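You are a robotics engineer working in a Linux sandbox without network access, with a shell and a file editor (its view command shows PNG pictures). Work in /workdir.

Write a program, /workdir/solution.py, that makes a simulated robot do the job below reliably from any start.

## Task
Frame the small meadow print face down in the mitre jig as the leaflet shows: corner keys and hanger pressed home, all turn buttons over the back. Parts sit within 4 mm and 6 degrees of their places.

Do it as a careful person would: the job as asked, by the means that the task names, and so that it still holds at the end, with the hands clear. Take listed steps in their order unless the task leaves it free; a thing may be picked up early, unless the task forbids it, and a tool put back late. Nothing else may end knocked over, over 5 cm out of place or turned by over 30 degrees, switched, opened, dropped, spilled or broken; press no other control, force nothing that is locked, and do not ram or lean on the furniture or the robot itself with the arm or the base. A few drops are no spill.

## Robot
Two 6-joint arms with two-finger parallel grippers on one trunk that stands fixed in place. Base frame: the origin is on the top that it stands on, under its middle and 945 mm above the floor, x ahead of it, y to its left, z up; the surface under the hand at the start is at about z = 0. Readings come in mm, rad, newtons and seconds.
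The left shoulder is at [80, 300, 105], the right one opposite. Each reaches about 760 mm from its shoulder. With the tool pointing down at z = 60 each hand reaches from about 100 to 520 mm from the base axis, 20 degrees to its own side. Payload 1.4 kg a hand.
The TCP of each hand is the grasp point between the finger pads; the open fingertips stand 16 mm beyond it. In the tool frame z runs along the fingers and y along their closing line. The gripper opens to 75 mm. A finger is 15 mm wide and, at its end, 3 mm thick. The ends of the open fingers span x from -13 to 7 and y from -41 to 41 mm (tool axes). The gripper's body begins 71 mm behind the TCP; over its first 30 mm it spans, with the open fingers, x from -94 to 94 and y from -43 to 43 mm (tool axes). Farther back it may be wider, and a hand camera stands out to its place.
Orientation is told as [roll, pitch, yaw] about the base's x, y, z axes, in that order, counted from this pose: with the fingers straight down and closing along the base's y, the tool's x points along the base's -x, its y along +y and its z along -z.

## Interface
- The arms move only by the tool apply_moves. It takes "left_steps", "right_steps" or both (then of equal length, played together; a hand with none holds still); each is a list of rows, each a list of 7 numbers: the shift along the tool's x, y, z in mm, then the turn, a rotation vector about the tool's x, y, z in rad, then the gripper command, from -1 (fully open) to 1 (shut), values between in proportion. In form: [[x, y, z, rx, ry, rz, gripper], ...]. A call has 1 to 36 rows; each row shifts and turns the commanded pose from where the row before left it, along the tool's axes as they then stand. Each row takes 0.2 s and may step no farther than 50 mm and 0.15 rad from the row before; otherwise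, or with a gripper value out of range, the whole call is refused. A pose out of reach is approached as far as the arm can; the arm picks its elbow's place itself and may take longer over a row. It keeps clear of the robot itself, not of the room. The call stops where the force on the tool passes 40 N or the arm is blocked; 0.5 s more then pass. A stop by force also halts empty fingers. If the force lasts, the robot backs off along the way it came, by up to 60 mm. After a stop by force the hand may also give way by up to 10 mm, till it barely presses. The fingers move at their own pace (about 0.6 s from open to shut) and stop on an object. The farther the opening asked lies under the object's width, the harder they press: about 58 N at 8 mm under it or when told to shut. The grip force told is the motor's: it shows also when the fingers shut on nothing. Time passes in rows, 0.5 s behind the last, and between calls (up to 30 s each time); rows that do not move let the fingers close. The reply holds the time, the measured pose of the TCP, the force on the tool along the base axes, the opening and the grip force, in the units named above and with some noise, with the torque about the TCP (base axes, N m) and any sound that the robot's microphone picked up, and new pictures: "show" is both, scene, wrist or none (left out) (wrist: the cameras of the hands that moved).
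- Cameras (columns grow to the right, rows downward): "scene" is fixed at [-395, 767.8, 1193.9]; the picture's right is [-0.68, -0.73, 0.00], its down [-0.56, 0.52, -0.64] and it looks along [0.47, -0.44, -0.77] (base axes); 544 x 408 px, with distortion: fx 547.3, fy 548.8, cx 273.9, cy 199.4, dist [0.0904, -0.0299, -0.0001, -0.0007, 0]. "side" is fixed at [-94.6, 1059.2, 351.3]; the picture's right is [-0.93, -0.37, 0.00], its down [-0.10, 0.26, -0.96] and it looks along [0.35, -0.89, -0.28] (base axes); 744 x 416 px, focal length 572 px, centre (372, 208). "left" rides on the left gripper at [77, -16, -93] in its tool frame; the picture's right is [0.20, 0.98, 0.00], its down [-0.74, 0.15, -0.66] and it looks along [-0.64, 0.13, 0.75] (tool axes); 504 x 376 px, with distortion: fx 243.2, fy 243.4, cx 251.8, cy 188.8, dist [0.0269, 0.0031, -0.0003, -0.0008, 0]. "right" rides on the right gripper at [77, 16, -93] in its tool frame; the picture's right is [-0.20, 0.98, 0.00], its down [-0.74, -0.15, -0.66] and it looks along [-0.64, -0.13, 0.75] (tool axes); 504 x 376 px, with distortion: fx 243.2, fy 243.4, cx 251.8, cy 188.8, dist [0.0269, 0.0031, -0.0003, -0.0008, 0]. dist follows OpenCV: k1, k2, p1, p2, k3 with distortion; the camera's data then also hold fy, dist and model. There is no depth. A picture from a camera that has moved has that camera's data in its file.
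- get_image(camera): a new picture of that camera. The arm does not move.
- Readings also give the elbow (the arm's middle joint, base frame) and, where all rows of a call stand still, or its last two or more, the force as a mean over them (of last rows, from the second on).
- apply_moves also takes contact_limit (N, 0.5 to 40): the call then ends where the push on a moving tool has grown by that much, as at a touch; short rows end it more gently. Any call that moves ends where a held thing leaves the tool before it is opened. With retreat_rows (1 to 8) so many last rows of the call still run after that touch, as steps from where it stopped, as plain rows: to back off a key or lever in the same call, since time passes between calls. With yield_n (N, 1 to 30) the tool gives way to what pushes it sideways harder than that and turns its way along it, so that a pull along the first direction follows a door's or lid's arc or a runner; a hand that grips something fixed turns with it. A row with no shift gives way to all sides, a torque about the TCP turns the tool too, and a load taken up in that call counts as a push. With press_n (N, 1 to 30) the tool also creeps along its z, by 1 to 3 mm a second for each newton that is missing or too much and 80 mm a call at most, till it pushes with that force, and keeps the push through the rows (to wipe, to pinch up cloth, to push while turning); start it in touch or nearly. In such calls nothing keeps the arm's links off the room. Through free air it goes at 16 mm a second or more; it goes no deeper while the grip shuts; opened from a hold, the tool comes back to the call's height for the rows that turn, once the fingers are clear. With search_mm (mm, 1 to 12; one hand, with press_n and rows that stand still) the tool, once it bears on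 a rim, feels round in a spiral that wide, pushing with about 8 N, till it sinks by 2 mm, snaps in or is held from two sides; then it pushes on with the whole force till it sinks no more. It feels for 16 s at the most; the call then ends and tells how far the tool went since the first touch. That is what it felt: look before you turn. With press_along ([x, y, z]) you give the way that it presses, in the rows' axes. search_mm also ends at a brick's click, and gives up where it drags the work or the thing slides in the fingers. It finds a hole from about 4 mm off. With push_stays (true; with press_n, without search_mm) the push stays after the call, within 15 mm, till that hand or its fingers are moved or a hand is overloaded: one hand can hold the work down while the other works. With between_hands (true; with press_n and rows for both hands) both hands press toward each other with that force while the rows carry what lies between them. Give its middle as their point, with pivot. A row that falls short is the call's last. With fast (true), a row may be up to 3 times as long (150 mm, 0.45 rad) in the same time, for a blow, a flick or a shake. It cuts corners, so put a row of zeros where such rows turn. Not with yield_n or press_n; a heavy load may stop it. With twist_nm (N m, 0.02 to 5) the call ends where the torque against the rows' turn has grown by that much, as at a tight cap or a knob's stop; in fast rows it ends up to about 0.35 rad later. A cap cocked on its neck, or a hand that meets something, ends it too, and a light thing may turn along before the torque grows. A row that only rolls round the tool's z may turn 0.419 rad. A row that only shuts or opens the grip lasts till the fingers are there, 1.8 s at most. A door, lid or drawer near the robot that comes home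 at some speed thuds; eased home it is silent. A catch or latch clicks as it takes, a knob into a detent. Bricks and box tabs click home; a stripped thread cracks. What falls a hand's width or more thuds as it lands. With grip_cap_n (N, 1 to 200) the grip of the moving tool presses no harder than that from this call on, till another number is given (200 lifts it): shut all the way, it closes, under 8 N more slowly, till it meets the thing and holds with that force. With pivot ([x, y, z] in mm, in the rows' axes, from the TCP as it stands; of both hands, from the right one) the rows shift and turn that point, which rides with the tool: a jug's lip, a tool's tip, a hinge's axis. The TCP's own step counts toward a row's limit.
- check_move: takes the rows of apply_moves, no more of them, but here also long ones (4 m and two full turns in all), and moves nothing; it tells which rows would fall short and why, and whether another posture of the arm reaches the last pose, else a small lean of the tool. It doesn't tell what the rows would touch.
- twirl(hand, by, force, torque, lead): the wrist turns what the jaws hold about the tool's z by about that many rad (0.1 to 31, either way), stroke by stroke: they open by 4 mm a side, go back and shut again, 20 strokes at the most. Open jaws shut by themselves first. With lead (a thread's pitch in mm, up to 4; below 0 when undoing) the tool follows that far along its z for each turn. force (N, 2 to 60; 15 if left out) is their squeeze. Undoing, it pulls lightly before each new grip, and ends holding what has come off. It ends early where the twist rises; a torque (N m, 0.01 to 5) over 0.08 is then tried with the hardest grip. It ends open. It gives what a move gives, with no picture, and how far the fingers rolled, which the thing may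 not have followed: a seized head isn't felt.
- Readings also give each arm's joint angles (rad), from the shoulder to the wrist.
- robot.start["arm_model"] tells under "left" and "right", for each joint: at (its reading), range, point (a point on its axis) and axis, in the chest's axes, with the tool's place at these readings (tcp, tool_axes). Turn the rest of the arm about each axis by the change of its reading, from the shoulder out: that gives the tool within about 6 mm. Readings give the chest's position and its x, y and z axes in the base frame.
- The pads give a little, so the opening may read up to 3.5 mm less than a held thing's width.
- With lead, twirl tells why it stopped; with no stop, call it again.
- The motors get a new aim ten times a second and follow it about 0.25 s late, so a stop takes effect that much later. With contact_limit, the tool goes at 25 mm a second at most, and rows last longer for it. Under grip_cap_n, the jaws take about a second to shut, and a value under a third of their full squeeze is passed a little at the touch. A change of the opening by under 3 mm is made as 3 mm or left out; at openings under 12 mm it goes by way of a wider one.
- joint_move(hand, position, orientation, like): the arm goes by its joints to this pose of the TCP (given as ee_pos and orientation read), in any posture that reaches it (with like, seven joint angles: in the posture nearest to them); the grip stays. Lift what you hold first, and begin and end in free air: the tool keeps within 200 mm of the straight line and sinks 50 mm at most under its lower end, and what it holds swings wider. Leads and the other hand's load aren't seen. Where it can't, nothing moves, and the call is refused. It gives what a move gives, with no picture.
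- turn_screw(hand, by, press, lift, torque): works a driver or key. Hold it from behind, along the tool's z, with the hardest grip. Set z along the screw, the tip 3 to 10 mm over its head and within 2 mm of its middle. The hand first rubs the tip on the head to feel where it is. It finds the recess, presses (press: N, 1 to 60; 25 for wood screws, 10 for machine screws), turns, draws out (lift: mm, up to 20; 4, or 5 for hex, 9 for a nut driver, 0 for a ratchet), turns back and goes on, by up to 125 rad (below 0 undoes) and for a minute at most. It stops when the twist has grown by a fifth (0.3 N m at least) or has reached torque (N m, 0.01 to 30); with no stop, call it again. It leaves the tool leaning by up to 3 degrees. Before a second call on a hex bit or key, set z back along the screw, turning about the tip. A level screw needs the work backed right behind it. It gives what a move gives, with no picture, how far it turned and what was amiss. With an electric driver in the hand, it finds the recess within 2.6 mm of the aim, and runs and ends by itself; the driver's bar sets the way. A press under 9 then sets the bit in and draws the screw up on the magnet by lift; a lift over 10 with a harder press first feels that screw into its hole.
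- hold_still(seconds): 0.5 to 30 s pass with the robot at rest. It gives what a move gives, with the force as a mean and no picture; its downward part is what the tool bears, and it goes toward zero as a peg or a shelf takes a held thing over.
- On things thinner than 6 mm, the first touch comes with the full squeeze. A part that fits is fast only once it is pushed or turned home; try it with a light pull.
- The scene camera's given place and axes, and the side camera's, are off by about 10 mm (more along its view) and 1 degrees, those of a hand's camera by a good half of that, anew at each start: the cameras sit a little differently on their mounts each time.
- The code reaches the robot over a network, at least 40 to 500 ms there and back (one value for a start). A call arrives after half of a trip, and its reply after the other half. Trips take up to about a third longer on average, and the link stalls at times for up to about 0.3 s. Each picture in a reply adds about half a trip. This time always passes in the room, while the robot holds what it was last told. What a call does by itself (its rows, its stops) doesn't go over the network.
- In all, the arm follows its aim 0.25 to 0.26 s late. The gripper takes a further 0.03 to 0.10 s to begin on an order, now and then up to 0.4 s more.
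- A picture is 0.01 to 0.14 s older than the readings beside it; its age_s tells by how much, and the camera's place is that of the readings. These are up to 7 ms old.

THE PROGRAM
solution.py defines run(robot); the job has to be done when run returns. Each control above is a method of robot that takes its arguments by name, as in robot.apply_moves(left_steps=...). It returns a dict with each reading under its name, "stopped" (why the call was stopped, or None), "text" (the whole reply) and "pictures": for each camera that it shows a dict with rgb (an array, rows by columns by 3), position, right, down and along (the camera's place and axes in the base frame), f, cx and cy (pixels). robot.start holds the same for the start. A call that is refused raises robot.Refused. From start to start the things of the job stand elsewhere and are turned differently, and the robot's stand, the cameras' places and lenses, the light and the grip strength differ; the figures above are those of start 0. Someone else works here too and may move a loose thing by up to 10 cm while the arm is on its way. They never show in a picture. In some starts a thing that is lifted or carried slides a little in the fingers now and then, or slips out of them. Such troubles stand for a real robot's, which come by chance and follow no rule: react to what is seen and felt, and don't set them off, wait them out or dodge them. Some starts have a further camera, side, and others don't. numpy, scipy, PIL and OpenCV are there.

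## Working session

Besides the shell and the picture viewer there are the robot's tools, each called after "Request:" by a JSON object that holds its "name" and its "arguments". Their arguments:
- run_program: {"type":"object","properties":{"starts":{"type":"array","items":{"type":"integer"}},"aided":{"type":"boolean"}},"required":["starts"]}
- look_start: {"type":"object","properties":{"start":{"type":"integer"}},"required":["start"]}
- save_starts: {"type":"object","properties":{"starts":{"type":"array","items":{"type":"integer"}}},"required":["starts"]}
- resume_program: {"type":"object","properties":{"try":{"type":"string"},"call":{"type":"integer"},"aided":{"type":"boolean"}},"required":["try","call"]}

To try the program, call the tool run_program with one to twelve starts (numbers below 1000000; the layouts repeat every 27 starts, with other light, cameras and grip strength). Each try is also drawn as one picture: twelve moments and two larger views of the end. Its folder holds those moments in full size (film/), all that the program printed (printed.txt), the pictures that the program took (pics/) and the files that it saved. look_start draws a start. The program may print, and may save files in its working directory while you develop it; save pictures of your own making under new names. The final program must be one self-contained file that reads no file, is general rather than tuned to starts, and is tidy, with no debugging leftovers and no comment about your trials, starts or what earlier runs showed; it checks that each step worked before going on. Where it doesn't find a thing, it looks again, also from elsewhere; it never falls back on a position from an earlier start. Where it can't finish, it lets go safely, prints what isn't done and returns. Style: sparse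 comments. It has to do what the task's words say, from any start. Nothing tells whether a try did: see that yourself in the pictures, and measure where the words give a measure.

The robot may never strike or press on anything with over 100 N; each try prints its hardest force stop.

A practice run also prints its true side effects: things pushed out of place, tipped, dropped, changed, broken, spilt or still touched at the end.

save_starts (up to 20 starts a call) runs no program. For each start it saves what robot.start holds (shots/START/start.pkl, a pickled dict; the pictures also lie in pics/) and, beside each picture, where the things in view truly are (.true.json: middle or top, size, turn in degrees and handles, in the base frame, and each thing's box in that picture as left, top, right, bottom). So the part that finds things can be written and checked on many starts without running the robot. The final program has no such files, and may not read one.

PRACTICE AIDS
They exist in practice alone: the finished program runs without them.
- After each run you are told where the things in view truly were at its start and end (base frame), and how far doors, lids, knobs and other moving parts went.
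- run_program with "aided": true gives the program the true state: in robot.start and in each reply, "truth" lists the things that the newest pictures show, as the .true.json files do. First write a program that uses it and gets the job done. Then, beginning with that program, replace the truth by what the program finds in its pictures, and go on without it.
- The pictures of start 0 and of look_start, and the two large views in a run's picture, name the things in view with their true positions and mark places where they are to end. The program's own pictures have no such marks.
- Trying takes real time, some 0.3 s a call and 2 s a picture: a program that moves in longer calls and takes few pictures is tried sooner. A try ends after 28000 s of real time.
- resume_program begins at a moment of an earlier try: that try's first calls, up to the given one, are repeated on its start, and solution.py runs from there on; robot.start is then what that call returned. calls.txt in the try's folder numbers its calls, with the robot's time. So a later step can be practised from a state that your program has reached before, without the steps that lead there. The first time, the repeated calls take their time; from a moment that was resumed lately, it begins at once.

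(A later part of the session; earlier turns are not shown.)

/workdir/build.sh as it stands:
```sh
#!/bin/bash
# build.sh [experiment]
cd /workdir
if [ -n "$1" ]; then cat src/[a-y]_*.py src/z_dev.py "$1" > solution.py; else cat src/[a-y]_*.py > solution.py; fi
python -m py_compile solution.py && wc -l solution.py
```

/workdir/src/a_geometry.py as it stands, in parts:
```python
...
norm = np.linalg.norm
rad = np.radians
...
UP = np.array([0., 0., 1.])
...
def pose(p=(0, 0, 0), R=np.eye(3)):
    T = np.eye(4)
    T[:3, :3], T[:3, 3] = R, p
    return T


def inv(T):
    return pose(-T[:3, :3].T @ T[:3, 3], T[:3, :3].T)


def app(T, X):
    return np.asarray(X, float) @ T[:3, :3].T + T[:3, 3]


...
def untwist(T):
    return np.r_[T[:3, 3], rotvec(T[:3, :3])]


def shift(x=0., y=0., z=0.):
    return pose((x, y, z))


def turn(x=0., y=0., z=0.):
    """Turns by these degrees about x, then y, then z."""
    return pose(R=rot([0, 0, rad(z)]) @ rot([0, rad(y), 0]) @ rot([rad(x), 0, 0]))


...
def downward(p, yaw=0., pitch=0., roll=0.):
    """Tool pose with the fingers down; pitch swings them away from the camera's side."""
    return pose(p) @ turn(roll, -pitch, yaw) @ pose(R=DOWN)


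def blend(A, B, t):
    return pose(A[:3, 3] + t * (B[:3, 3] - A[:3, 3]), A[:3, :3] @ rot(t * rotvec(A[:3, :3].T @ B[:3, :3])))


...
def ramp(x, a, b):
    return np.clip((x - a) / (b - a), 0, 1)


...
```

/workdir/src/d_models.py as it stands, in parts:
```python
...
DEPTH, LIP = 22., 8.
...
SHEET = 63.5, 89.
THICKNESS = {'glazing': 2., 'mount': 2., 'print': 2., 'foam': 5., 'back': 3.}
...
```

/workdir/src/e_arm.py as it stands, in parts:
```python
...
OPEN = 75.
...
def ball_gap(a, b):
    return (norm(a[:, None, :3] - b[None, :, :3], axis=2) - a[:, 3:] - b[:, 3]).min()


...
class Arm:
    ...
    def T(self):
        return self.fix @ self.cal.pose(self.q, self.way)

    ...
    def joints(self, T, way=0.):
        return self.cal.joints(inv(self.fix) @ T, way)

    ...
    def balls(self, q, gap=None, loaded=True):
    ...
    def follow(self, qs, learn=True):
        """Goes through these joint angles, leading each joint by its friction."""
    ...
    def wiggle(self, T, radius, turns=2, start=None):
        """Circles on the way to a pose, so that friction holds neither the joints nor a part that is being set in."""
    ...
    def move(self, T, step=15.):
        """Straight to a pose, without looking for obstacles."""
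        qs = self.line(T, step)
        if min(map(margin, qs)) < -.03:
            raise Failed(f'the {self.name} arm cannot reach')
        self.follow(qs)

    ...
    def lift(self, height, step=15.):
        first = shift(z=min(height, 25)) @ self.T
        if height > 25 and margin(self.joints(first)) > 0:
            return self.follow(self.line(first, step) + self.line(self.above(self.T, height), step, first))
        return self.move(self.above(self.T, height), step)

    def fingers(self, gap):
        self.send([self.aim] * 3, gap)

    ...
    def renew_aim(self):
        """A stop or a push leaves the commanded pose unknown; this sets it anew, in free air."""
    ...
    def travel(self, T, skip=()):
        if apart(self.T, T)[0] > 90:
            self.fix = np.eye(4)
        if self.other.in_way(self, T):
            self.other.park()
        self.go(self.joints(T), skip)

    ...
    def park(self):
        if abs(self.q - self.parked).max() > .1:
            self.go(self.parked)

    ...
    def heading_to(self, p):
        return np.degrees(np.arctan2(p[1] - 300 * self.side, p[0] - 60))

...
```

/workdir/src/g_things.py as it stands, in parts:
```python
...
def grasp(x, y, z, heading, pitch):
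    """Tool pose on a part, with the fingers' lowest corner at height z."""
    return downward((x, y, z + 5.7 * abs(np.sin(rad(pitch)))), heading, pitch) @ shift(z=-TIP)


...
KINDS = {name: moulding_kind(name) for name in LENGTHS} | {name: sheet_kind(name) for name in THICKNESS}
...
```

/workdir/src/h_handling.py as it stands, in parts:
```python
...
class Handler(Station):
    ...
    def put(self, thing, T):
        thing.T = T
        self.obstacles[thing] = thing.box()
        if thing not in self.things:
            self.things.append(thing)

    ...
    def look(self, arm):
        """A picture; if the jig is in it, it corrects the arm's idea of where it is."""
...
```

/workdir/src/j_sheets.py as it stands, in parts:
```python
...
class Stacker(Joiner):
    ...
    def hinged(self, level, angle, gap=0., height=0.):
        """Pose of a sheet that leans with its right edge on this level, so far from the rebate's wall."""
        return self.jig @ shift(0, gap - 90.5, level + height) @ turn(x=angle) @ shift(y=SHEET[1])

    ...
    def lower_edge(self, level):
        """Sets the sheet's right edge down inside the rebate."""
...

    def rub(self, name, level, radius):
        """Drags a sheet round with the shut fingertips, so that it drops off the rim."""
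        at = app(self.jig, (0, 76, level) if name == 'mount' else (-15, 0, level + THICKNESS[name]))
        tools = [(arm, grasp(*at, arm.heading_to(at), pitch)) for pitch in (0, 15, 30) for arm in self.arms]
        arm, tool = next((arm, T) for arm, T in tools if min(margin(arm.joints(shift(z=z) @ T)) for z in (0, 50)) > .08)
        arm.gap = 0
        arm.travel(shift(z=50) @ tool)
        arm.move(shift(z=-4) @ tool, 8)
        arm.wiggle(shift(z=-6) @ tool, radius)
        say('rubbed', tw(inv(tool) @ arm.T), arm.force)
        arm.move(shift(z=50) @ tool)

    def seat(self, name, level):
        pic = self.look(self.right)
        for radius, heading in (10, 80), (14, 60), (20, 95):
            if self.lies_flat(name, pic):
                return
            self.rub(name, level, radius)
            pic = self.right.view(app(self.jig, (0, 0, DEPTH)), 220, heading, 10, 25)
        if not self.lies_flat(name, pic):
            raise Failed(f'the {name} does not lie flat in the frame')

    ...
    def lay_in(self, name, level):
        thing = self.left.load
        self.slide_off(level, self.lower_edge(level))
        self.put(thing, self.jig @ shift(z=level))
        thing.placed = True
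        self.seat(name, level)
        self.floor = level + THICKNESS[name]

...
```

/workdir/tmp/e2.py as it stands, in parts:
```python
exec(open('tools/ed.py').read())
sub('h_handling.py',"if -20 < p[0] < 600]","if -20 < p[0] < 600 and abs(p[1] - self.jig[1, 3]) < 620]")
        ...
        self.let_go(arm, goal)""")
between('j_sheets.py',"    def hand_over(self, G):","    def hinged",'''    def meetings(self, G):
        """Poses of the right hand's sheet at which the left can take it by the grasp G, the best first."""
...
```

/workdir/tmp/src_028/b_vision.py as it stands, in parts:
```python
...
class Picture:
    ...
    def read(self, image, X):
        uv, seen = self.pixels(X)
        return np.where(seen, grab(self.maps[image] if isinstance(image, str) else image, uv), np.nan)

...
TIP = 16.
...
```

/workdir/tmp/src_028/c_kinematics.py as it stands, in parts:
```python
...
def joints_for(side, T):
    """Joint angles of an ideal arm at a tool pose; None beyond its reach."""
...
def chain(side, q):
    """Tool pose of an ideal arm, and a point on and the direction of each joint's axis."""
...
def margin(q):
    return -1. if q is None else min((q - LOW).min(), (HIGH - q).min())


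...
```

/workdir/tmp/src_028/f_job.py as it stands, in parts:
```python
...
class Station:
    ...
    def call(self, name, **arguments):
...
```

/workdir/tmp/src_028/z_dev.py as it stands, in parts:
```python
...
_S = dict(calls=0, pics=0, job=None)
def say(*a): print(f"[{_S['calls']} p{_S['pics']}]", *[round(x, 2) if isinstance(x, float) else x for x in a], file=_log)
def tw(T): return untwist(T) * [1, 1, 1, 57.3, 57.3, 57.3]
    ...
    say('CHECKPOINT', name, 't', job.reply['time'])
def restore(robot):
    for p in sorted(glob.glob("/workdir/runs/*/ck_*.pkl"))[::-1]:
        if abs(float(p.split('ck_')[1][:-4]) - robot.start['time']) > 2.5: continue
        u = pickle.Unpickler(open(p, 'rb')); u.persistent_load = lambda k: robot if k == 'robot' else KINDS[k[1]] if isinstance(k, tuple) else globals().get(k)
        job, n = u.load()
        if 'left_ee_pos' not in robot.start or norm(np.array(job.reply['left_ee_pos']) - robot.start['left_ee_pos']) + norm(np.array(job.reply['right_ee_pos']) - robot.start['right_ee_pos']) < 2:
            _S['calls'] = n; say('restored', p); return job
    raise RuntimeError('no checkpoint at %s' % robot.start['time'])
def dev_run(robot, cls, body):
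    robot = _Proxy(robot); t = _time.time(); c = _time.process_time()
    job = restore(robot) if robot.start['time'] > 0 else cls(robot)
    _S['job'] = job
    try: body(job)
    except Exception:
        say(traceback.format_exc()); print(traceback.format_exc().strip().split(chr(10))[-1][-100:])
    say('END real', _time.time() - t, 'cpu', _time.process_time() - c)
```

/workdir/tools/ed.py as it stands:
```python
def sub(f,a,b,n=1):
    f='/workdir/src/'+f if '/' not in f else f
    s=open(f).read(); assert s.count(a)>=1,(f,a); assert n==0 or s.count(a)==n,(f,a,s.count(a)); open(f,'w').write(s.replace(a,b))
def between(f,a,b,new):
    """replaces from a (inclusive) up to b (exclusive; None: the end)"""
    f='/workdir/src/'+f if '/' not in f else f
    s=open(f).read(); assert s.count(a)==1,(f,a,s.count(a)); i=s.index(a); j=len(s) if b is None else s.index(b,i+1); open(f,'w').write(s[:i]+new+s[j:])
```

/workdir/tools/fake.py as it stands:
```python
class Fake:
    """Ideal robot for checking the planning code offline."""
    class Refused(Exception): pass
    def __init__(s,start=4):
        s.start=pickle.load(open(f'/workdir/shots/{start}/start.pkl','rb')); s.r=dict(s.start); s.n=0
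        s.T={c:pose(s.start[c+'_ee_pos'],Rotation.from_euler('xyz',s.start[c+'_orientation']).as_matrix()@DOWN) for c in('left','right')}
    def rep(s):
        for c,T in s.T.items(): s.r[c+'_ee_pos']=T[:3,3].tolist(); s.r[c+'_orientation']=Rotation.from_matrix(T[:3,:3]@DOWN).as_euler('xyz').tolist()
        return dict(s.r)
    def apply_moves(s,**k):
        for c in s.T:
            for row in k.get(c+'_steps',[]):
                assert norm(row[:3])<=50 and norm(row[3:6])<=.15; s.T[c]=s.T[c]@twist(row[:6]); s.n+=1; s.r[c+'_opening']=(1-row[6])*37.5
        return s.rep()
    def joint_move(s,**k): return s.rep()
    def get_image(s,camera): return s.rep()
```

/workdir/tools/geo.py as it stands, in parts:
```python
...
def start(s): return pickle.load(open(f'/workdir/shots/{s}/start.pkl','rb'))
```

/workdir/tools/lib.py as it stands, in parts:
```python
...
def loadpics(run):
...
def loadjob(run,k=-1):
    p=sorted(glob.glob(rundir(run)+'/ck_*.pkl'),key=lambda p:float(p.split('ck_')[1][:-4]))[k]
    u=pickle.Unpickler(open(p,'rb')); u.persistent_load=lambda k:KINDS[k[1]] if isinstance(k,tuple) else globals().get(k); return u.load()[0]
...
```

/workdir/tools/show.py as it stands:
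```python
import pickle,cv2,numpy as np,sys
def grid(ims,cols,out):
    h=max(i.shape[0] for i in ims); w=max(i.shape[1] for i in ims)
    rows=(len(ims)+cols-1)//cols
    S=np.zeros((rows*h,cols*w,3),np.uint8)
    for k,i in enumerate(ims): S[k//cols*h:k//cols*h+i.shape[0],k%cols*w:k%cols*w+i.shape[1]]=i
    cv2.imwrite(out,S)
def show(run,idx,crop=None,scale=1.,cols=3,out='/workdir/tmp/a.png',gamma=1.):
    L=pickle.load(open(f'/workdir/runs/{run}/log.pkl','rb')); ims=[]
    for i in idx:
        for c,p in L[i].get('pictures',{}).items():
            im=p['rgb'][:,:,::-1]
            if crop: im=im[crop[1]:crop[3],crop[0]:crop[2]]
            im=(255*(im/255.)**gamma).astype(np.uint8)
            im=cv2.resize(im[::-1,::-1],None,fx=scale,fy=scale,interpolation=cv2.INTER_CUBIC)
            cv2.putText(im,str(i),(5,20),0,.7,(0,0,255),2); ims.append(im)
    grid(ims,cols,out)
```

View /workdir/tmp/a.png

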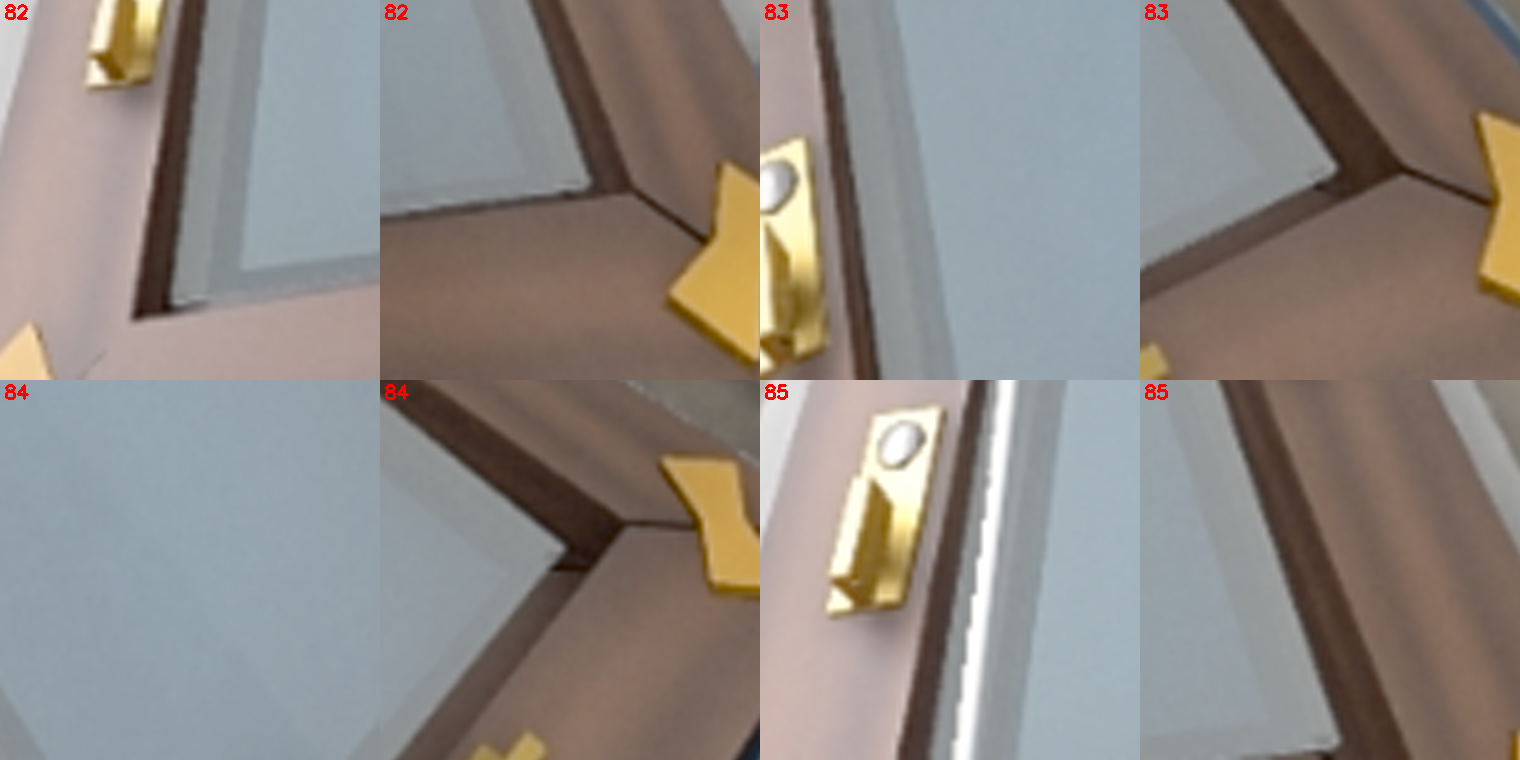

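```bash
cd /workdir && cat > dev/x30.py <<'E'
def tr(job, tag):
    r = job.call('get_image', camera='right')
    t = [t for t in r.get('truth', []) if 'glaz' in t['name']]
    say('TRUE', tag, [(x.get('centre'), x.get('yaw'), {k: v for k, v in x.items() if k not in ('centre', 'yaw', 'name', 'box', 'size')}) for x in t], 'tips', app(inv(job.jig) @ job.left.T, [(0, 15, 16)]).ravel())
    job.right.look()
def body(job):
    self, level = job, LIP
    distance = job.lower_edge(level)
    tr(job, 'edge')
    arm, gap = self.left, 30.
    thing = arm.load
    G, rest = inv(arm.hold), shift(0, SHEET[1], arm.load.kind.width / 2 - gap / 2)
    bite = SHEET[1] - app(G, (0, 0, TIP))[1] + 2
    arm.fingers(gap)
    tr(job, 'open')
    arm.load = None
    first, poses = (inv(self.jig) @ self.hinged(level, 20) @ rest)[2, 3], []
    for t in np.linspace(0, 1, 16)[1:]:
        z = first + ramp(t, .2, 1) * (DEPTH + 5 + bite * np.sin(rad(50)) - first)
        y = np.sqrt((2 * SHEET[1]) ** 2 - (z - level) ** 2) - 93.5 + (distance + 3) * ramp(t, .2, 0)
        poses.append(self.jig @ shift(0, y, z) @ turn(x=20 + 30 * ramp(t, .2, 1)) @ inv(rest) @ G)
    for k in range(0, 15, 3):
        arm.follow([arm.joints(T) for T in poses[k:k + 3]])
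        tr(job, f'ramp {k}')
    for y in 5, 10, 15, 20, bite * .65 + 15:
        arm.move(shift(y=y) @ poses[-1], 4)
        tr(job, f'out {y}')
    arm.move(shift(0, 55, 50) @ poses[-1])
    tr(job, 'end')
def run(robot): dev_run(robot, Framer, body)
E
./build.sh dev/x30.py; grep -n hold_still runs/029_start13/calls.txt
```

```text
2141 solution.py
73:73 157.5 s hold_still
252:252 523.8 s hold_still
493:493 920.5 s hold_still
511:511 958.7 s hold_still
```

Request:
{"name": "resume_program", "arguments": {"try": "029_start13", "call": 511, "aided": true}}

```text
start 13: the program ran to its end; ended at 1040 s after 78 calls; force stops 0; side effects: none; picture: runs/030_start13/film.png
truly, at the start (base frame, mm): long walnut moulding middle [254.0, 106.0, 11.0], turned 7.0 degrees; short walnut moulding middle [300.0, 301.0, 11.0], turned 8.0 degrees; long walnut moulding middle [311.0, 363.0, 11.0], turned 0.0 degrees; short walnut moulding middle [322.0, 185.0, 11.0], turned 7.0 degrees; acrylic glazing middle [427.0, -398.0, 70.0], turned -5.0 degrees; window mount middle [421.0, -469.0, 70.0], turned -5.0 degrees; small meadow print middle [431.0, -360.0, 70.0], turned -5.0 degrees; foam filler sheet middle [424.0, -435.0, 70.0], turned -5.0 degrees; hardboard back middle [417.0, -509.0, 70.0], turned -5.0 degrees; dovetail key middle [176.0, -436.0, 8.0], turned 22.0 degrees; dovetail key middle [237.0, -352.0, 8.0], turned 72.0 degrees; dovetail key middle [443.0, -283.0, 8.0], turned 72.0 degrees; dovetail key middle [459.0, -588.0, 8.0], turned -123.0 degrees; press-on hanger middle [356.0, -278.0, 5.0], turned 109.0 degrees; fifth turn button middle [361.0, 365.0, 26.0], turned to 0.0 degrees (shut 0.0, open 110.0); third turn button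 middle [310.0, 304.0, 26.0], turned to 0.0 degrees (shut 0.0, open 110.0)
truly, at the end (base frame, mm): long walnut moulding middle [374.0, -85.0, 23.0], turned 90.0 degrees; short walnut moulding middle [300.0, -185.0, 23.0], turned 0.0 degrees; long walnut moulding middle [226.0, -86.0, 23.0], turned -90.0 degrees; short walnut moulding middle [300.0, 15.0, 23.0], turned -180.0 degrees; acrylic glazing middle [299.0, -86.0, 21.0], turned -90.0 degrees; window mount middle [421.0, -469.0, 70.0], turned -5.0 degrees; small meadow print middle [431.0, -360.0, 70.0], turned -5.0 degrees; foam filler sheet middle [424.0, -435.0, 70.0], turned -5.0 degrees; hardboard back middle [417.0, -509.0, 70.0], turned -5.0 degrees; dovetail key middle [375.0, -185.0, 28.0], turned 89.0 degrees; dovetail key middle [374.0, 15.0, 28.0], turned -179.0 degrees; dovetail key middle [225.0, -185.0, 28.0], turned -179.0 degrees; dovetail key middle [225.0, 14.0, 28.0], turned 91.0 degrees; press-on hanger middle [356.0, -278.0, 5.0], turned 109.0 degrees; sixth turn button middle [290.0, 13.0, 38.0], turned to 0.0 degrees (shut 0.0, open 110.0); second turn button middle [372.0, -35.0, 38.0], turned to 0.0 degrees (shut 0.0, open 110.0)
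truly, parts that move: fifth turn button turns from 0 (shut) to 110 (open) degrees: 0 at the start, 0 to 0 on the way, -0 at the end; third turn button turns from 0 (shut) to 110 (open) degrees: 0 at the start, 0 to 0 on the way, 0 at the end; fourth turn button turns from 0 (shut) to 110 (open) degrees: 0 at the start, 0 to 0 on the way, 0 at the end; first turn button turns from 0 (shut) to 110 (open) degrees: 0 at the start, 0 to 0 on the way, 0 at the end; sixth turn button turns from 0 (shut) to 110 (open) degrees: 0 at the start, 0 to 0 on the way, 0 at the end; second turn button turns from 0 (shut) to 110 (open) degrees: 0 at the start, 0 to 0 on the way, 0 at the end
```

```bash
cd /workdir && cut -c1-250 runs/030_start13/log.txt
```

```text
[511 p0] restored /workdir/runs/029_start13/ck_958.7.pkl
[517 p1] anchor 0.92 47 [ 1.09  0.94  0.09 -0.   -0.02  0.02]
[517 p1] sheet 0.88 217 [ 2.02  3.14  0.12 -0.08  0.01  0.26]
[520 p2] anchor 0.92 44 [ 1.09  0.86  0.07  0.   -0.02  0.03]
[520 p2] sheet 0.93 244 [ 0.18 -0.32 -1.18 -0.15 -0.15 -0.09]
[524 p2] settled [-64.   -84.62  25.24  62.99 -85.37  26.04]
[528 p2] settled [-64.2  -84.74  17.53  62.8  -85.24  17.21]
[532 p2] settled [-63.76 -86.69  12.54  63.24 -86.53  12.58]
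[536 p2] settled [-64.6  -87.04   8.17  62.4  -88.27   7.77]
[538 p3] anchor 0.93 42 [ 1.27  0.74  0.11 -0.   -0.01  0.03]
[538 p3] sheet 0.96 136 [ 0.57  0.17  0.15  0.08 -0.2   0.06]
[538 p3] edge [-63.92  63.07] [-86.79 -88.03] [8.02 8.06] [-1.7 -0.1  1.6]
[539 p3] TRUE edge [([299.0, -90.0, 53.0], -91.0, {'tilt': 20, 'foot_top_z': [20.0, 85.0]})] tips [24.56 65.57 50.26]
[543 p4] TRUE open [([299.0, -88.0, 46.0], -91.0, {'tilt': 16, 'foot_top_z': [20.0, 71.0]})] tips [25.19 65.36 51.07]
[547 p5] TRUE ramp 0 [([298.0, -90.0, 45.0], -90.0, {'tilt': 16, 'foot_top_z': [20.0, 70.0]})] tips [22.81 61.48 50.44]
[551 p6] TRUE ramp 3 [([298.0, -89.0, 44.0], -90.0, {'tilt': 15, 'foot_top_z': [20.0, 68.0]})] tips [22.01 62.45 44.58]
[555 p7] TRUE ramp 6 [([298.0, -89.0, 42.0], -90.0, {'tilt': 14, 'foot_top_z': [20.0, 65.0]})] tips [22.59 64.07 38.08]
[559 p8] TRUE ramp 9 [([298.0, -89.0, 41.0], -90.0, {'tilt': 13, 'foot_top_z': [20.0, 62.0]})] tips [22.88 65.49 32.83]
[563 p9] TRUE ramp 12 [([298.0, -89.0, 40.0], -90.0, {'tilt': 12, 'foot_top_z': [20.0, 60.0]})] tips [23.98 68.54 29.15]
[567 p10] TRUE out 5 [([298.0, -89.0, 40.0], -90.0, {'tilt': 13, 'foot_top_z': [20.0, 61.0]})] tips [24.63 69.57 30.23]
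[571 p11] TRUE out 10 [([298.0, -87.0, 39.0], -90.0, {'tilt': 11, 'foot_top_z': [20.0, 57.0]})] tips [23.84 75.81 30.94]
[575 p12] TRUE out 15 [([298.0, -87.0, 36.0], -90.0, {'tilt': 10, 'foot_top_z': [20.0, 52.0]})] tips [23.25 80.52 30.47]
[579 p13] TRUE out 20 [([299.0, -87.0, 33.0], -90.0, {'tilt': 8, 'foot_top_z': [20.0, 46.0]})] tips [25.13 85.74 31.14]
[583 p14] TRUE out 29.0784297220223 [([299.0, -86.0, 21.0], -90.0, {'tilt': 0, 'foot_top_z': [20.0, 22.0]})] tips [25.26 92.69 32.4 ]
[587 p15] TRUE end [([299.0, -86.0, 21.0], -90.0, {'tilt': 0, 'foot_top_z': [20.0, 22.0]})] tips [ 23.67 121.03  79.55]
[589 p16] END real 71.75 cpu 3.31
```

```bash
cd /workdir && cp -r src tmp/src_029 && python - <<'E'
exec(open('tools/ed.py').read())
between('j_sheets.py','    def rub(self','    def seat(self','''    def rub(self, name, radius):
        """Drags a sheet by its left end to the right and round, with the shut fingertips, so that it drops off the rim."""
        at = app(self.jig, (0, 76, DEPTH + THICKNESS[name]))
        tools = [(arm, grasp(*at, arm.heading_to(at), pitch)) for pitch in (0, 15, 30) for arm in self.arms]
        arm, tool = next((arm, T) for arm, T in tools if min(margin(arm.joints(shift(z=z) @ T)) for z in (-12, 40)) > .08)
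        arm.gap = 0
        arm.travel(shift(z=40) @ tool)
        arm.move(shift(z=-9) @ tool, 8)
        dragged = pose(-radius * self.jig[:3, 1] - 9 * UP) @ tool
        arm.move(dragged, 3)
        say('dragged', tw(inv(tool) @ arm.T), arm.force)
        arm.wiggle(shift(z=-2) @ blend(shift(z=-9) @ tool, dragged, .4), radius)
        say('rubbed', tw(inv(tool) @ arm.T), arm.force)
        arm.move(shift(z=40) @ tool)

''')
sub('j_sheets.py','self.rub(name, level, radius)','self.rub(name, radius)')
sub('j_sheets.py','def seat(self, name, level):','def seat(self, name):')
sub('j_sheets.py','self.seat(name, level)','self.seat(name)')
between('z_dev.py','def restore(robot):','def dev_run','''def restore(robot):
    def load(p):
        u = pickle.Unpickler(open(p, 'rb')); u.persistent_load = lambda k: robot if k == 'robot' else KINDS[k[1]] if isinstance(k, tuple) else globals().get(k)
        return u.load()
    if 'FROM' in globals():
        job, n = load('/workdir/runs/' + FROM); job.call('hold_still', seconds=.5)
        for a in job.arms: a.aim, a.aim_known = a.read, False
        return job
    for p in sorted(glob.glob("/workdir/runs/*/ck_*.pkl"))[::-1]:
        if abs(float(p.split('ck_')[1][:-4]) - robot.start['time']) > 2.5: continue
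        job, n = load(p)
        if 'left_ee_pos' not in robot.start or norm(np.array(job.reply['left_ee_pos']) - robot.start['left_ee_pos']) + norm(np.array(job.reply['right_ee_pos']) - robot.start['right_ee_pos']) < 2:
            _S['calls'] = n; say('restored', p); return job
    raise RuntimeError('no checkpoint at %s' % robot.start['time'])
''')
E
cat > dev/x31.py <<'E'
FROM = '029_start13/ck_958.7.pkl'
def tr(job, tag):
    r = job.call('get_image', camera='right')
    say('TRUE', tag, [(x.get('centre'), x.get('yaw'), x.get('tilt')) for x in r.get('truth', []) if 'glaz' in x['name']])
def body(job):
    thing, job.left.load, job.left.gap = job.left.load, None, 30
    job.right.gap = OPEN
    job.put(thing, job.jig @ shift(z=LIP)); thing.placed = True
    for a in job.arms: a.renew_aim()
    tr(job, 'before')
    job.seat('glazing')
    tr(job, 'after')
def run(robot): dev_run(robot, Framer, body)
E
./build.sh dev/x31.py
```

```text
2133 solution.py
```

Request:
{"name": "resume_program", "arguments": {"try": "029_start13", "call": 539, "aided": true}}

```text
start 13: the program ran to its end; ended at 1032 s after 16 calls; force stops 0; side effects: none; picture: runs/031_start13/film.png
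truly, at the start (base frame, mm): long walnut moulding middle [254.0, 106.0, 11.0], turned 7.0 degrees; short walnut moulding middle [300.0, 301.0, 11.0], turned 8.0 degrees; long walnut moulding middle [311.0, 363.0, 11.0], turned 0.0 degrees; short walnut moulding middle [322.0, 185.0, 11.0], turned 7.0 degrees; acrylic glazing middle [427.0, -398.0, 70.0], turned -5.0 degrees; window mount middle [421.0, -469.0, 70.0], turned -5.0 degrees; small meadow print middle [431.0, -360.0, 70.0], turned -5.0 degrees; foam filler sheet middle [424.0, -435.0, 70.0], turned -5.0 degrees; hardboard back middle [417.0, -509.0, 70.0], turned -5.0 degrees; dovetail key middle [176.0, -436.0, 8.0], turned 22.0 degrees; dovetail key middle [237.0, -352.0, 8.0], turned 72.0 degrees; dovetail key middle [443.0, -283.0, 8.0], turned 72.0 degrees; dovetail key middle [459.0, -588.0, 8.0], turned -123.0 degrees; press-on hanger middle [356.0, -278.0, 5.0], turned 109.0 degrees; fifth turn button middle [361.0, 365.0, 26.0], turned to 0.0 degrees (shut 0.0, open 110.0); third turn button middle [310.0, 304.0, 26.0], turned to 0.0 degrees (shut 0.0, open 110.0)
truly, at the end (base frame, mm): long walnut moulding middle [374.0, -85.0, 23.0], turned 90.0 degrees; short walnut moulding middle [300.0, -185.0, 23.0], turned 0.0 degrees; long walnut moulding middle [226.0, -86.0, 23.0], turned -90.0 degrees; short walnut moulding middle [300.0, 15.0, 23.0], turned -180.0 degrees; acrylic glazing middle [299.0, -87.0, 21.0], turned -90.0 degrees; window mount middle [421.0, -469.0, 70.0], turned -5.0 degrees; small meadow print middle [431.0, -360.0, 70.0], turned -5.0 degrees; foam filler sheet middle [424.0, -435.0, 70.0], turned -5.0 degrees; hardboard back middle [417.0, -509.0, 70.0],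 turned -5.0 degrees; dovetail key middle [375.0, -185.0, 28.0], turned 89.0 degrees; dovetail key middle [374.0, 15.0, 28.0], turned -179.0 degrees; dovetail key middle [225.0, -185.0, 28.0], turned -179.0 degrees; dovetail key middle [225.0, 14.0, 28.0], turned 91.0 degrees; press-on hanger middle [356.0, -278.0, 5.0], turned 109.0 degrees; third turn button middle [310.0, -183.0, 38.0], turned to 0.0 degrees (shut 0.0, open 110.0); fifth turn button middle [228.0, -135.0, 38.0], turned to 0.0 degrees (shut 0.0, open 110.0)
truly, parts that move: fifth turn button turns from 0 (shut) to 110 (open) degrees: 0 at the start, 0 to 0 on the way, 0 at the end; third turn button turns from 0 (shut) to 110 (open) degrees: 0 at the start, 0 to 0 on the way, 0 at the end; fourth turn button turns from 0 (shut) to 110 (open) degrees: 0 at the start, 0 to 0 on the way, 0 at the end; sixth turn button turns from 0 (shut) to 110 (open) degrees: 0 at the start, 0 to 0 on the way, 0 at the end; second turn button turns from 0 (shut) to 110 (open) degrees: 0 at the start, 0 to 0 on the way, 0 at the end; first turn button turns from 0 (shut) to 110 (open) degrees: 0 at the start, 0 to 0 on the way, 0 at the end
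```

```bash
cd /workdir && cut -c1-250 runs/031_start13/log.txt
```

```text
[4 p0] TRUE before [([300.0, -81.0, 28.0], -90.0, 5)]
[6 p1] anchor 0.98 44 [ 0.97  1.24  0.12  0.02 -0.01  0.01]
[6 p1] bare 18 31 [0. 0. 0. 0. 0. 0.]
[10 p1] dragged [ 0.67 -3.31  3.15 -0.6  -1.75  0.04] [2.6 5.4 4. ]
[11 p1] rubbed [ 2.86 -4.63 14.04 -0.44  0.21 -0.04] [1.3 1.9 1.4]
[15 p2] anchor 0.66 49 [ 0.55  1.2   0.02 -0.01 -0.01  0.02]
[15 p2] bare 1 43 [0.11 0.24 0.26 0.28 0.76 0.8 ]
[16 p2] TRUE after [([299.0, -87.0, 21.0], -90.0, 0)]
[16 p2] END real 16.16 cpu 0.74
```

```bash
cd /workdir && grep -n -B14 -A14 "ODD.*body" runs/029_start6/log.txt | cut -c1-420 | head -70; echo; grep -h "ODD" runs/02[4-9]_start*/log.txt | grep -v "heard" | cut -c1-330 | sort | uniq -c | sort -rn | head -30
```

```text
173-[427 p69] grip 18.8 [ 1.34 -0.15  0.4  -0.01  0.13 -0.16]
174-[431 p70] anchor 0.87 225 [ 0.46 -0.25  0.12 -0.02 -0.06  0.04]
175-[431 p70] hold 1.0 23 [-0.05 -0.13 -0.18 -0.02  0.01 -0.01]
176-[431 p70] slot 0.83 50 [-0.11  0.25  0.01  0.    0.   -0.19]
177-[433 p70] offset [ 0.18  1.    1.2  -0.52  0.37  0.22] [ 2.4  0.1 -1.8]
178-[435 p71] anchor 0.83 200 [-0.55  0.39  0.21  0.05  0.05 -0.06]
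179-[435 p71] hold 0.96 22 [ 0.04 -0.06 -0.18 -0.01  0.01 -0.  ]
180-[435 p71] slot 0.92 58 [-0.45 -0.03 -0.02  0.    0.    0.12]
181-[437 p71] dip 1 [-0.5   0.12  0.  ] 3.14
182-[438 p71] dipped [0.17 0.25 0.  ] -1.57 [ 1.84 26.64 -0.69 -1.09 -0.71  0.12] [-1.2  0.2  2.3]
183-[439 p71] offset [ 0.19  0.15  1.46  0.62 -0.05 -0.02] [-1.   0.2  2.5]
184-[439 p71] offset [ 0.19  0.15  1.46  0.62 -0.05 -0.02] [-1.   0.2  2.5]
185-[443 p71] tips [ 1.62 -0.01 -1.69 -0.13  0.96  0.38] [ 0.3 -1.   1.6]
186-[445 p71] push 12.0 [ 1.3 -0.8  8.7] [ 226.05 -184.72   35.16] False
187:[446 p71] ODD apply_moves {} {'right hand out of reach, approached as far as the arm can': "row 1 (row 1: the arm would meet the robot's body; short by 12.0 mm and 0.0 rad)"}
188-[446 p71] TROUBLE the right arm was stopped: out of reach
189-[448 p71] TROUBLE no way [('key', array([ 225.45, -185.26,   20.  ]))]
190-[452 p72] patch [ 222.98 -182.25   41.  ]
191-[455 p73] anchor 0.9 303 [ 1.2   1.15  0.13  0.02 -0.02 -0.07]
192-[458 p74] anchor 0.97 313 [-0.62 -0.47  0.05  0.01 -0.03  0.09]
193-[461 p75] anchor 0.83 215 [ 0.75  0.24 -0.08 -0.01 -0.02  0.05]
194-[464 p76] anchor 1.0 28 [ 1.   -0.2   0.51 -0.04 -0.03  0.05]
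195-[501 p87] anchor 0.0 0 [0. 0. 0. 0. 0. 0.]
196-[538 p99] leaving
197-[538 p99] Traceback (most recent call last):
198-  File "solution.py", line 2119, in body
199-    getattr(job, name)(); job.done.append(name); checkpoint(job, name)
200-    ~~~~~~~~~~~~~~~~~~^^
201-  File "solution.py", line 1712, in set_keys

      1 [959 p117] ODD apply_moves {} {'stopped': 'stopped in row 5 (right hand): the held thing left the tool; the commanded pose is now the measured one', 'stopped in row 5 (right hand)': 'the held thing left the tool; the commanded pose is now the measured one'}
      1 [446 p71] ODD apply_moves {} {'right hand out of reach, approached as far as the arm can': "row 1 (row 1: the arm would meet the robot's body; short by 12.0 mm and 0.0 rad)"}
      1 [235 p46] ODD apply_moves {} {'left hand out of reach, approached as far as the arm can': 'row 1 (row 1: the arm would meet the other arm; short by 8.0 mm and 0.017 rad)'}
      1 [234 p46] ODD apply_moves {} {'left hand out of reach, approached as far as the arm can': 'row 3 (row 3: the arm would meet the other arm; short by 14.0 mm and 0.0 rad)'}
```

```bash
cd /workdir && grep -n -E "plan|TROUBLE|patch|CHECK" runs/029_start11/log.txt | cut -c1-260 | tail -22; cat tmp/t_plan.py
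```

```text
2:[70 p19] CHECKPOINT calibrate t 125.7
3:[79 p22] plan short [417.83 451.49   0.  ] 2.07 left 0 [299.95  15.07  12.  ] 0.08 True
16:[114 p26] plan long [254.77 358.97   0.  ] 3.45 left 0 [373.82 114.67  12.  ] 90.08 True
30:[143 p30] plan long [414.29 596.91   0.  ] 3.47 left 1 [225.82 114.48  12.  ] -89.92 True
43:[173 p34] plan short [411.27 534.99   0.  ] 11.5 left 0 [299.79 138.57  17.1 ] 75.08 False
50:[189 p36] plan short [299.75 138.64  17.1 ] 2.0 left 5 [299.69 214.07  12.  ] -179.92 True
64:[214 p40] CHECKPOINT lay_mouldings t 351.8
65:[217 p41] patch [ 362.71 -381.39    7.  ]
68:[228 p44] patch [  78.98 -183.23    7.  ]
69:[233 p45] patch [ 164.52 -380.81    7.  ]
70:[236 p46] plan key [ 361.29 -381.55    0.  ] 15.18 right 9 [269.88  69.53  17.1 ] 60.08 False
78:[255 p49] plan key [271.23  70.74  17.1 ] 3.83 left 5 [374.29 214.77  28.  ] 135.08 True
99:[302 p53] plan key [ 164.84 -377.62    0.  ] 8.6 right 9 [374.55  14.57  28.  ] -134.92 True
120:[346 p57] plan key [ 464.86 -377.66    0.  ] 17.87 right 9 [269.88  69.53  17.1 ] 60.08 False
128:[368 p60] plan key [269.5   69.03  17.1 ] 4.93 left 5 [225.09 214.57  28.  ] 45.08 True
148:[399 p64] plan key [  80.03 -182.82    0.  ] 17.01 right 10 [269.88  69.53  17.1 ] -29.92 False
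150:[402 p65] TROUBLE the key is gone
151:[406 p66] TROUBLE no way [('key', array([  95.83, -261.14,    0.  ]))]
152:[409 p67] patch [217.1   48.82  41.  ]
154:[415 p69] TROUBLE no way [('key', array([  97.89, -259.97,    0.  ]))]
155:[418 p70] TROUBLE no way [('key', array([  95.09, -261.61,    0.  ]))]
exec(open('/workdir/tools/lib.py').read()); exec(open('/workdir/tools/fake.py').read())
def setup(s):
    j=Framer(Fake(s)); tr=truth(s)
    sheets=[x for x in tr if x['name']=='foam filler sheet']
    Jy=-85 if sheets and sheets[0]['centre'][1]<-320 else 115
    j.set_jig(flat(300,Jy,12)); j.set_leaflet(j.jig@shift(135,45 if s==13 else 0,-12),212); j.obstacles['low']=box(np.eye(4),0,640,-700,750,0,30)
    j.racked={n:Thing(KINDS[n],None) for n in THICKNESS}
    f=sheets[0]; j.set_rack(flat(f['centre'][0],f['centre'][1],0,wrap(f['yaw'],180)))
    for x in tr:
        n=x['name']
        if 'walnut moulding' in n and x['centre'][1]<560+Jy+85:
            k=KINDS[n.split()[0]]; j.put(Thing(k,None),flat(*x['centre'][:2],0,x['yaw']))
        elif n=='dovetail key': j.put(Thing(KINDS['key'],None),flat(*x['centre'][:2],0,x['yaw']-45))
        elif n=='press-on hanger': j.put(Thing(KINDS['hanger'],None),flat(*x['centre'][:2],0,x['yaw']+90)@shift(-9.4))
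    return j
def sim(j,goals):
    n=0; txt=''
    while goals:
        t=time.time(); found=j.next_carry(goals,Counter())
        if not found: return txt+' NOWAY %s'%[(t.kind.name,t.T[:2,3].round(),round(yaw_of(t.T))) for t in j.named(*[g[0] for g in goals]) if not t.placed]
        k,thing,((arm,i),T,last)=found; j.put(thing,T); n+=1; txt+=arm.name[0].upper() if last else arm.name[0]
        if time.time()-t>6: txt+='(%d s)'%(time.time()-t)
        if last: thing.placed=True; del goals[k]
        if n>16: return txt+' LOOP'
    return txt
if __name__=='__main__':
  for s in map(int,sys.argv[1:]):
    j=setup(s); c=Counter(t.kind.name for t in j.things)
    out=[s,j.jig[1,3],[c[k] for k in('short','long','key','hanger')]]
    if c['short']==2==c['long']: out.append(sim(j,[(name,j.jig@slot) for name,slot in SIDES.values()]))
    else:
        for t in j.named(*LENGTHS): j.forget(t)
        for name,slot in SIDES.values(): t=Thing(KINDS[name],None); j.put(t,j.jig@slot); t.placed=True
    out.append(sim(j,[('key',j.jig@c_@shift(z=16)) for c_ in CORNERS[:c['key']]]))
    lv=LIP
    for name,th in THICKNESS.items():
        t=j.racked[name]; g=[i for (by,i) in j.grips(t,t.T) if by is j.right and margin(by.joints(shift(z=50)@t.T@t.kind.grasps[i][1]))>.02]
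        out.append(len(g)); del j.racked[name]; j.put(t,j.jig@shift(z=lv)); t.placed=True; lv+=th; j.floor=lv
    if c['hanger']: out.append(sim(j,[('hanger',j.jig@shift(POST_AT,0,DEPTH))]))
    print(*out,flush=True)
```

```bash
cd /workdir && sed -n 168,173p runs/029_start6/log.txt | cut -c1-200; cat > tmp/v2.py <<'E'
exec(open('/workdir/tools/lib.py').read())
P=loadpics('029_start6'); job=loadjob('029_start6'); a=job.right
p=P[71]; T=p.T@inv(p.mount); print(T.round(2), p.q)
tip=app(T,(0,0,TIP)); print(tip)
for z in (50,35,23,11,-20):
    U=shift(z=z-tip[2])@T; q=a.joints(U); B=a.balls(q,0,False)
    base=np.array([(60, 300 * a.side, *ball) for ball in ((15, 46), (55, 46), (105, 60))])
    d=norm(B[:-14,None,:3]-base[None,:,:3],axis=2)-B[:-14,3:]-base[:,3]
    i=np.unravel_index(d.argmin(),d.shape)
    print(z,q,margin(q),'mast',(norm(B[:, :2], axis=1) - B[:, 3]).min() - 65,'base',d.min(),i,len(B),B[i[0]], 'links', ball_gap(B[:-14],B[-5:]))
E
python tmp/v2.py; rm -f tmp/a.png; cp runs/029_start6/film.png tmp/a.png; ls runs/029_start6/film; sed -n 444,447p runs/029_start6/calls.txt
```

```text
[417 p67] plan key [ 375.72 -232.04    0.  ] 17.0 right 7 [ 225.21 -184.72   28.  ] 134.86 True
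[420 p68] anchor 0.91 262 [0.78 0.41 0.4  0.01 0.01 0.06]
[420 p68] refit 1.0 38 [-0.04 -0.25 -0.11 -0.19 -0.01 -0.06]
[423 p69] anchor 0.93 226 [-0.15 -0.26  0.21  0.02 -0.01  0.03]
[423 p69] refit 0.91 42 [ 0.1   0.18 -0.08 -0.11 -0.01 -0.23]
[427 p69] grip 18.8 [ 1.34 -0.15  0.4  -0.01  0.13 -0.16]
[[  -0.65   -0.71    0.27  219.16]
 [  -0.65    0.71    0.26 -190.61]
 [  -0.38   -0.01   -0.92   67.42]
 [   0.      0.      0.      1.  ]] [ 0.55 -0.47  2.41  0.85  0.11 -0.28]
[ 223.54 -186.38   52.63]
50 [ 0.56 -0.47  2.42  0.84  0.11 -0.27] 0.5281353856042013 mast 178.1155734597865 base 5.727137976273454 (np.int64(85), np.int64(2)) 101 [ 131.34 -255.23  125.67   21.  ] links 8.520623425538588
35 [ 0.56 -0.46  2.48  0.77  0.11 -0.27] 0.4738337776912003 mast 178.1454877251694 base 3.441859578417919 (np.int64(85), np.int64(2)) 101 [ 131.36 -255.21  110.67   21.  ] links 5.481271340498068
23 [ 0.56 -0.44  2.52  0.72  0.11 -0.26] 0.4318800786154058 mast 178.16935162692147 base 3.5078140381059058 (np.int64(85), np.int64(2)) 101 [ 131.38 -255.2    98.67   21.  ] links 5.264566412676814
11 [ 0.56 -0.43  2.56  0.66  0.11 -0.26] 0.3913180364069144 mast 178.19315859437273 base 5.260242190454974 (np.int64(85), np.int64(2)) 101 [ 131.39 -255.19   86.66   21.  ] links 7.046614400583849
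-20 [ 0.56 -0.36  2.66  0.5   0.11 -0.26] 0.2936655437230238 mast 178.25440468320824 base 16.712646928002158 (np.int64(85), np.int64(2)) 101 [ 131.43 -255.16   55.66   21.  ] links 19.63836864798799
00_0s.png
01_47s.png
02_80s.png
03_129s.png
04_177s.png
05_267s.png
06_331s.png
07_469s.png
08_581s.png
09_816s.png
10_957s.png
11_1103s.png
444 879.2 s apply_moves
445 880.7 s apply_moves
446 881.7 s apply_moves
447 883.3 s apply_moves
```

View /workdir/start0/pics/000_scene.png

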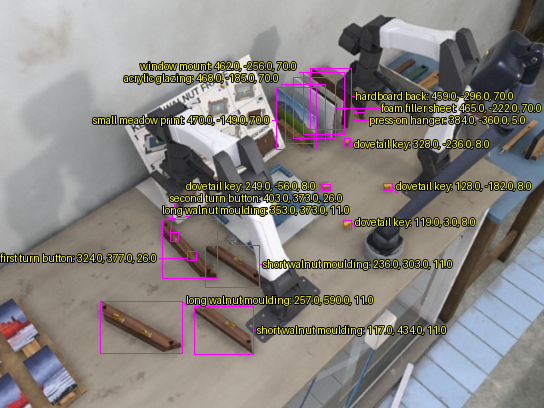

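```bash
cd /workdir && cat > dev/x32.py <<'E'
def terms(a, q):
    B = a.balls(q, OPEN, False)
    base = np.array([(60, 300 * a.side, *ball) for ball in ((15, 46), (55, 46), (105, 60))])
    return ball_gap(B[:-14], base), (norm(B[:, :2], axis=1) - B[:, 3]).min() - 65
def body(job):
    rng = np.random.default_rng(1); out = []
    for a in job.arms: a.lift(50)
    for a in job.arms: a.park()
    for a in job.right, job.left:
        a.travel(downward((300, 200 * a.side, 200)))
        n = 0
        while n < (260 if a is job.right else 60):
            mast = n % 4 == 3
            centre = np.array([0, 0., 0]) if mast else np.array([60, 300. * a.side, 0])
            az = rad(rng.uniform(-10, 75) * a.side if mast else rng.uniform(-85, 85))
            u = np.array([np.cos(az), np.sin(az), 0])
            z, heading, pitch = rng.choice([15, 25, 45, 90]), np.degrees(az) + rng.uniform(-120, 120), rng.uniform(-35, 45)
            if mast: heading = a.heading_to(u * 130) + rng.uniform(-120, 120)
            Ts = [downward(centre + u * r + UP * z, heading, pitch) for r in np.arange(330, 20, -3.)]
            qs = [joints_for(a.side, T) for T in Ts]
            ok = [k for k, q in enumerate(qs) if margin(q) > .03 and min(terms(a, q)) < 30]
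            if not ok or min(min(terms(a, qs[k])) for k in ok) > 0: continue
            k0 = ok[0]
            if k0 == 0 or margin(qs[k0 - 1]) < .03: continue
            q0 = joints_for(a.side, a.aim)
            lead = [chain(a.side, q0 + (qs[k0] - q0) * t)[0] for t in np.linspace(0, 1, 9)[1:]]
            if min(min(terms(a, joints_for(a.side, T))) for T in lead) < 24: continue
            path = [a.aim] + lead + Ts[k0 + 1:k0 + 27]
            rows = [[*map(float, untwist(inv(p) @ r)), -1.] for p, r in zip(path, path[1:])]
            try: r = job.robot.r.check_move(**{a.name + '_steps': rows})
            except job.robot.Refused as e:
                say('refused', e); continue
            out.append((a.side, path, r['text'] if isinstance(r, dict) else r)); n += 1
        a.park()
    pickle.dump(out, open('probe.pkl', 'wb'))
def run(robot): dev_run(robot, Framer, body)
E
./build.sh dev/x32.py
```

```text
2156 solution.py
```

Request:
{"name": "run_program", "arguments": {"starts": [6], "aided": true}}

```text
start 6: the program ran to its end; ended at 12 s after 6 calls; force stops 0; side effects: none; picture: runs/032_start6/film.png
truly, at the start (base frame, mm): long walnut moulding middle [283.0, 121.0, 11.0], turned 14.0 degrees; short walnut moulding middle [338.0, 303.0, 11.0], turned -8.0 degrees; long walnut moulding middle [386.0, 377.0, 11.0], turned 0.0 degrees; short walnut moulding middle [333.0, 213.0, 11.0], turned -4.0 degrees; acrylic glazing middle [412.0, -379.0, 70.0], turned -11.0 degrees; window mount middle [398.0, -450.0, 70.0], turned -11.0 degrees; small meadow print middle [418.0, -344.0, 70.0], turned -11.0 degrees; foam filler sheet middle [404.0, -416.0, 70.0], turned -11.0 degrees; hardboard back middle [390.0, -488.0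, 70.0], turned -11.0 degrees; dovetail key middle [447.0, -548.0, 8.0], turned 168.0 degrees; dovetail key middle [309.0, -275.0, 8.0], turned 74.0 degrees; dovetail key middle [395.0, -582.0, 8.0], turned 137.0 degrees; press-on hanger middle [260.0, -268.0, 5.0], turned -104.0 degrees; third turn button middle [348.0, 303.0, 26.0], turned to 0.0 degrees (shut 0.0, open 110.0); fifth turn button middle [435.0, 379.0, 26.0], turned to 0.0 degrees (shut 0.0, open 110.0); fourth turn button middle [356.0, 379.0, 26.0], turned to 0.0 degrees (shut 0.0, open 110.0)
truly, at the end (base frame, mm): long walnut moulding middle [283.0, 121.0, 11.0], turned 14.0 degrees; short walnut moulding middle [338.0, 303.0, 11.0], turned -8.0 degrees; long walnut moulding middle [386.0, 377.0, 11.0], turned 0.0 degrees; short walnut moulding middle [333.0, 213.0, 11.0], turned -4.0 degrees; acrylic glazing middle [412.0, -379.0, 70.0], turned -11.0 degrees; window mount middle [398.0, -450.0, 70.0], turned -11.0 degrees; small meadow print middle [418.0, -344.0, 70.0], turned -11.0 degrees; foam filler sheet middle [404.0, -416.0, 70.0], turned -11.0 degrees; hardboard back middle [390.0, -488.0, 70.0], turned -11.0 degrees; dovetail key middle [447.0, -548.0, 8.0], turned 168.0 degrees; dovetail key middle [309.0, -275.0, 8.0], turned 74.0 degrees; dovetail key middle [395.0, -582.0, 8.0], turned 137.0 degrees; press-on hanger middle [260.0, -268.0, 5.0], turned -104.0 degrees; fourth turn button middle [356.0, 379.0, 26.0], turned to 0.0 degrees (shut 0.0, open 110.0); wave print middle [293.0, 585.0, 21.0], turned -90.0 degrees; third turn button middle [348.0, 303.0, 26.0], turned to 0.0 degrees (shut 0.0, open 110.0)
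truly, parts that move: third turn button turns from 0 (shut) to 110 (open) degrees: 0 at the start, 0 to 0 on the way, 0 at the end; fifth turn button turns from 0 (shut) to 110 (open) degrees: 0 at the start, 0 to 0 on the way, 0 at the end; fourth turn button turns from 0 (shut) to 110 (open) degrees: 0 at the start, 0 to 0 on the way, 0 at the end
<run_path>.Failed: the right arm has no room at its goal
```

```bash
cd /workdir && tail -3 runs/032_start6/log.txt | cut -c1-250; python - <<'E'
import pickle
o=pickle.load(open('runs/032_start6/probe.pkl','rb'))
print(len(o))
for x in o[:5]: print(x[2][:700]); print('--')
E
```

```text
<run_path>.Failed: the right arm has no room at its goal

[6 p0] END real 4.52 cpu 0.09Traceback (most recent call last):
  File "<stdin>", line 2, in <module>
FileNotFoundError: [Errno 2] No such file or directory: 'runs/032_start6/probe.pkl'
```

```bash
cd /workdir && sed -i 's/a.travel(downward((300, 200 \* a.side, 200)))/a.travel(downward((330, 230 * a.side, 185), 0, 25))/' dev/x32.py && ./build.sh dev/x32.py && python - <<'E'
exec(open('/workdir/tools/lib.py').read())
print(margin(joints_for(1,downward((330,230,185),0,25))))
E
```

```text
2156 solution.py
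0.3624597263900793
```

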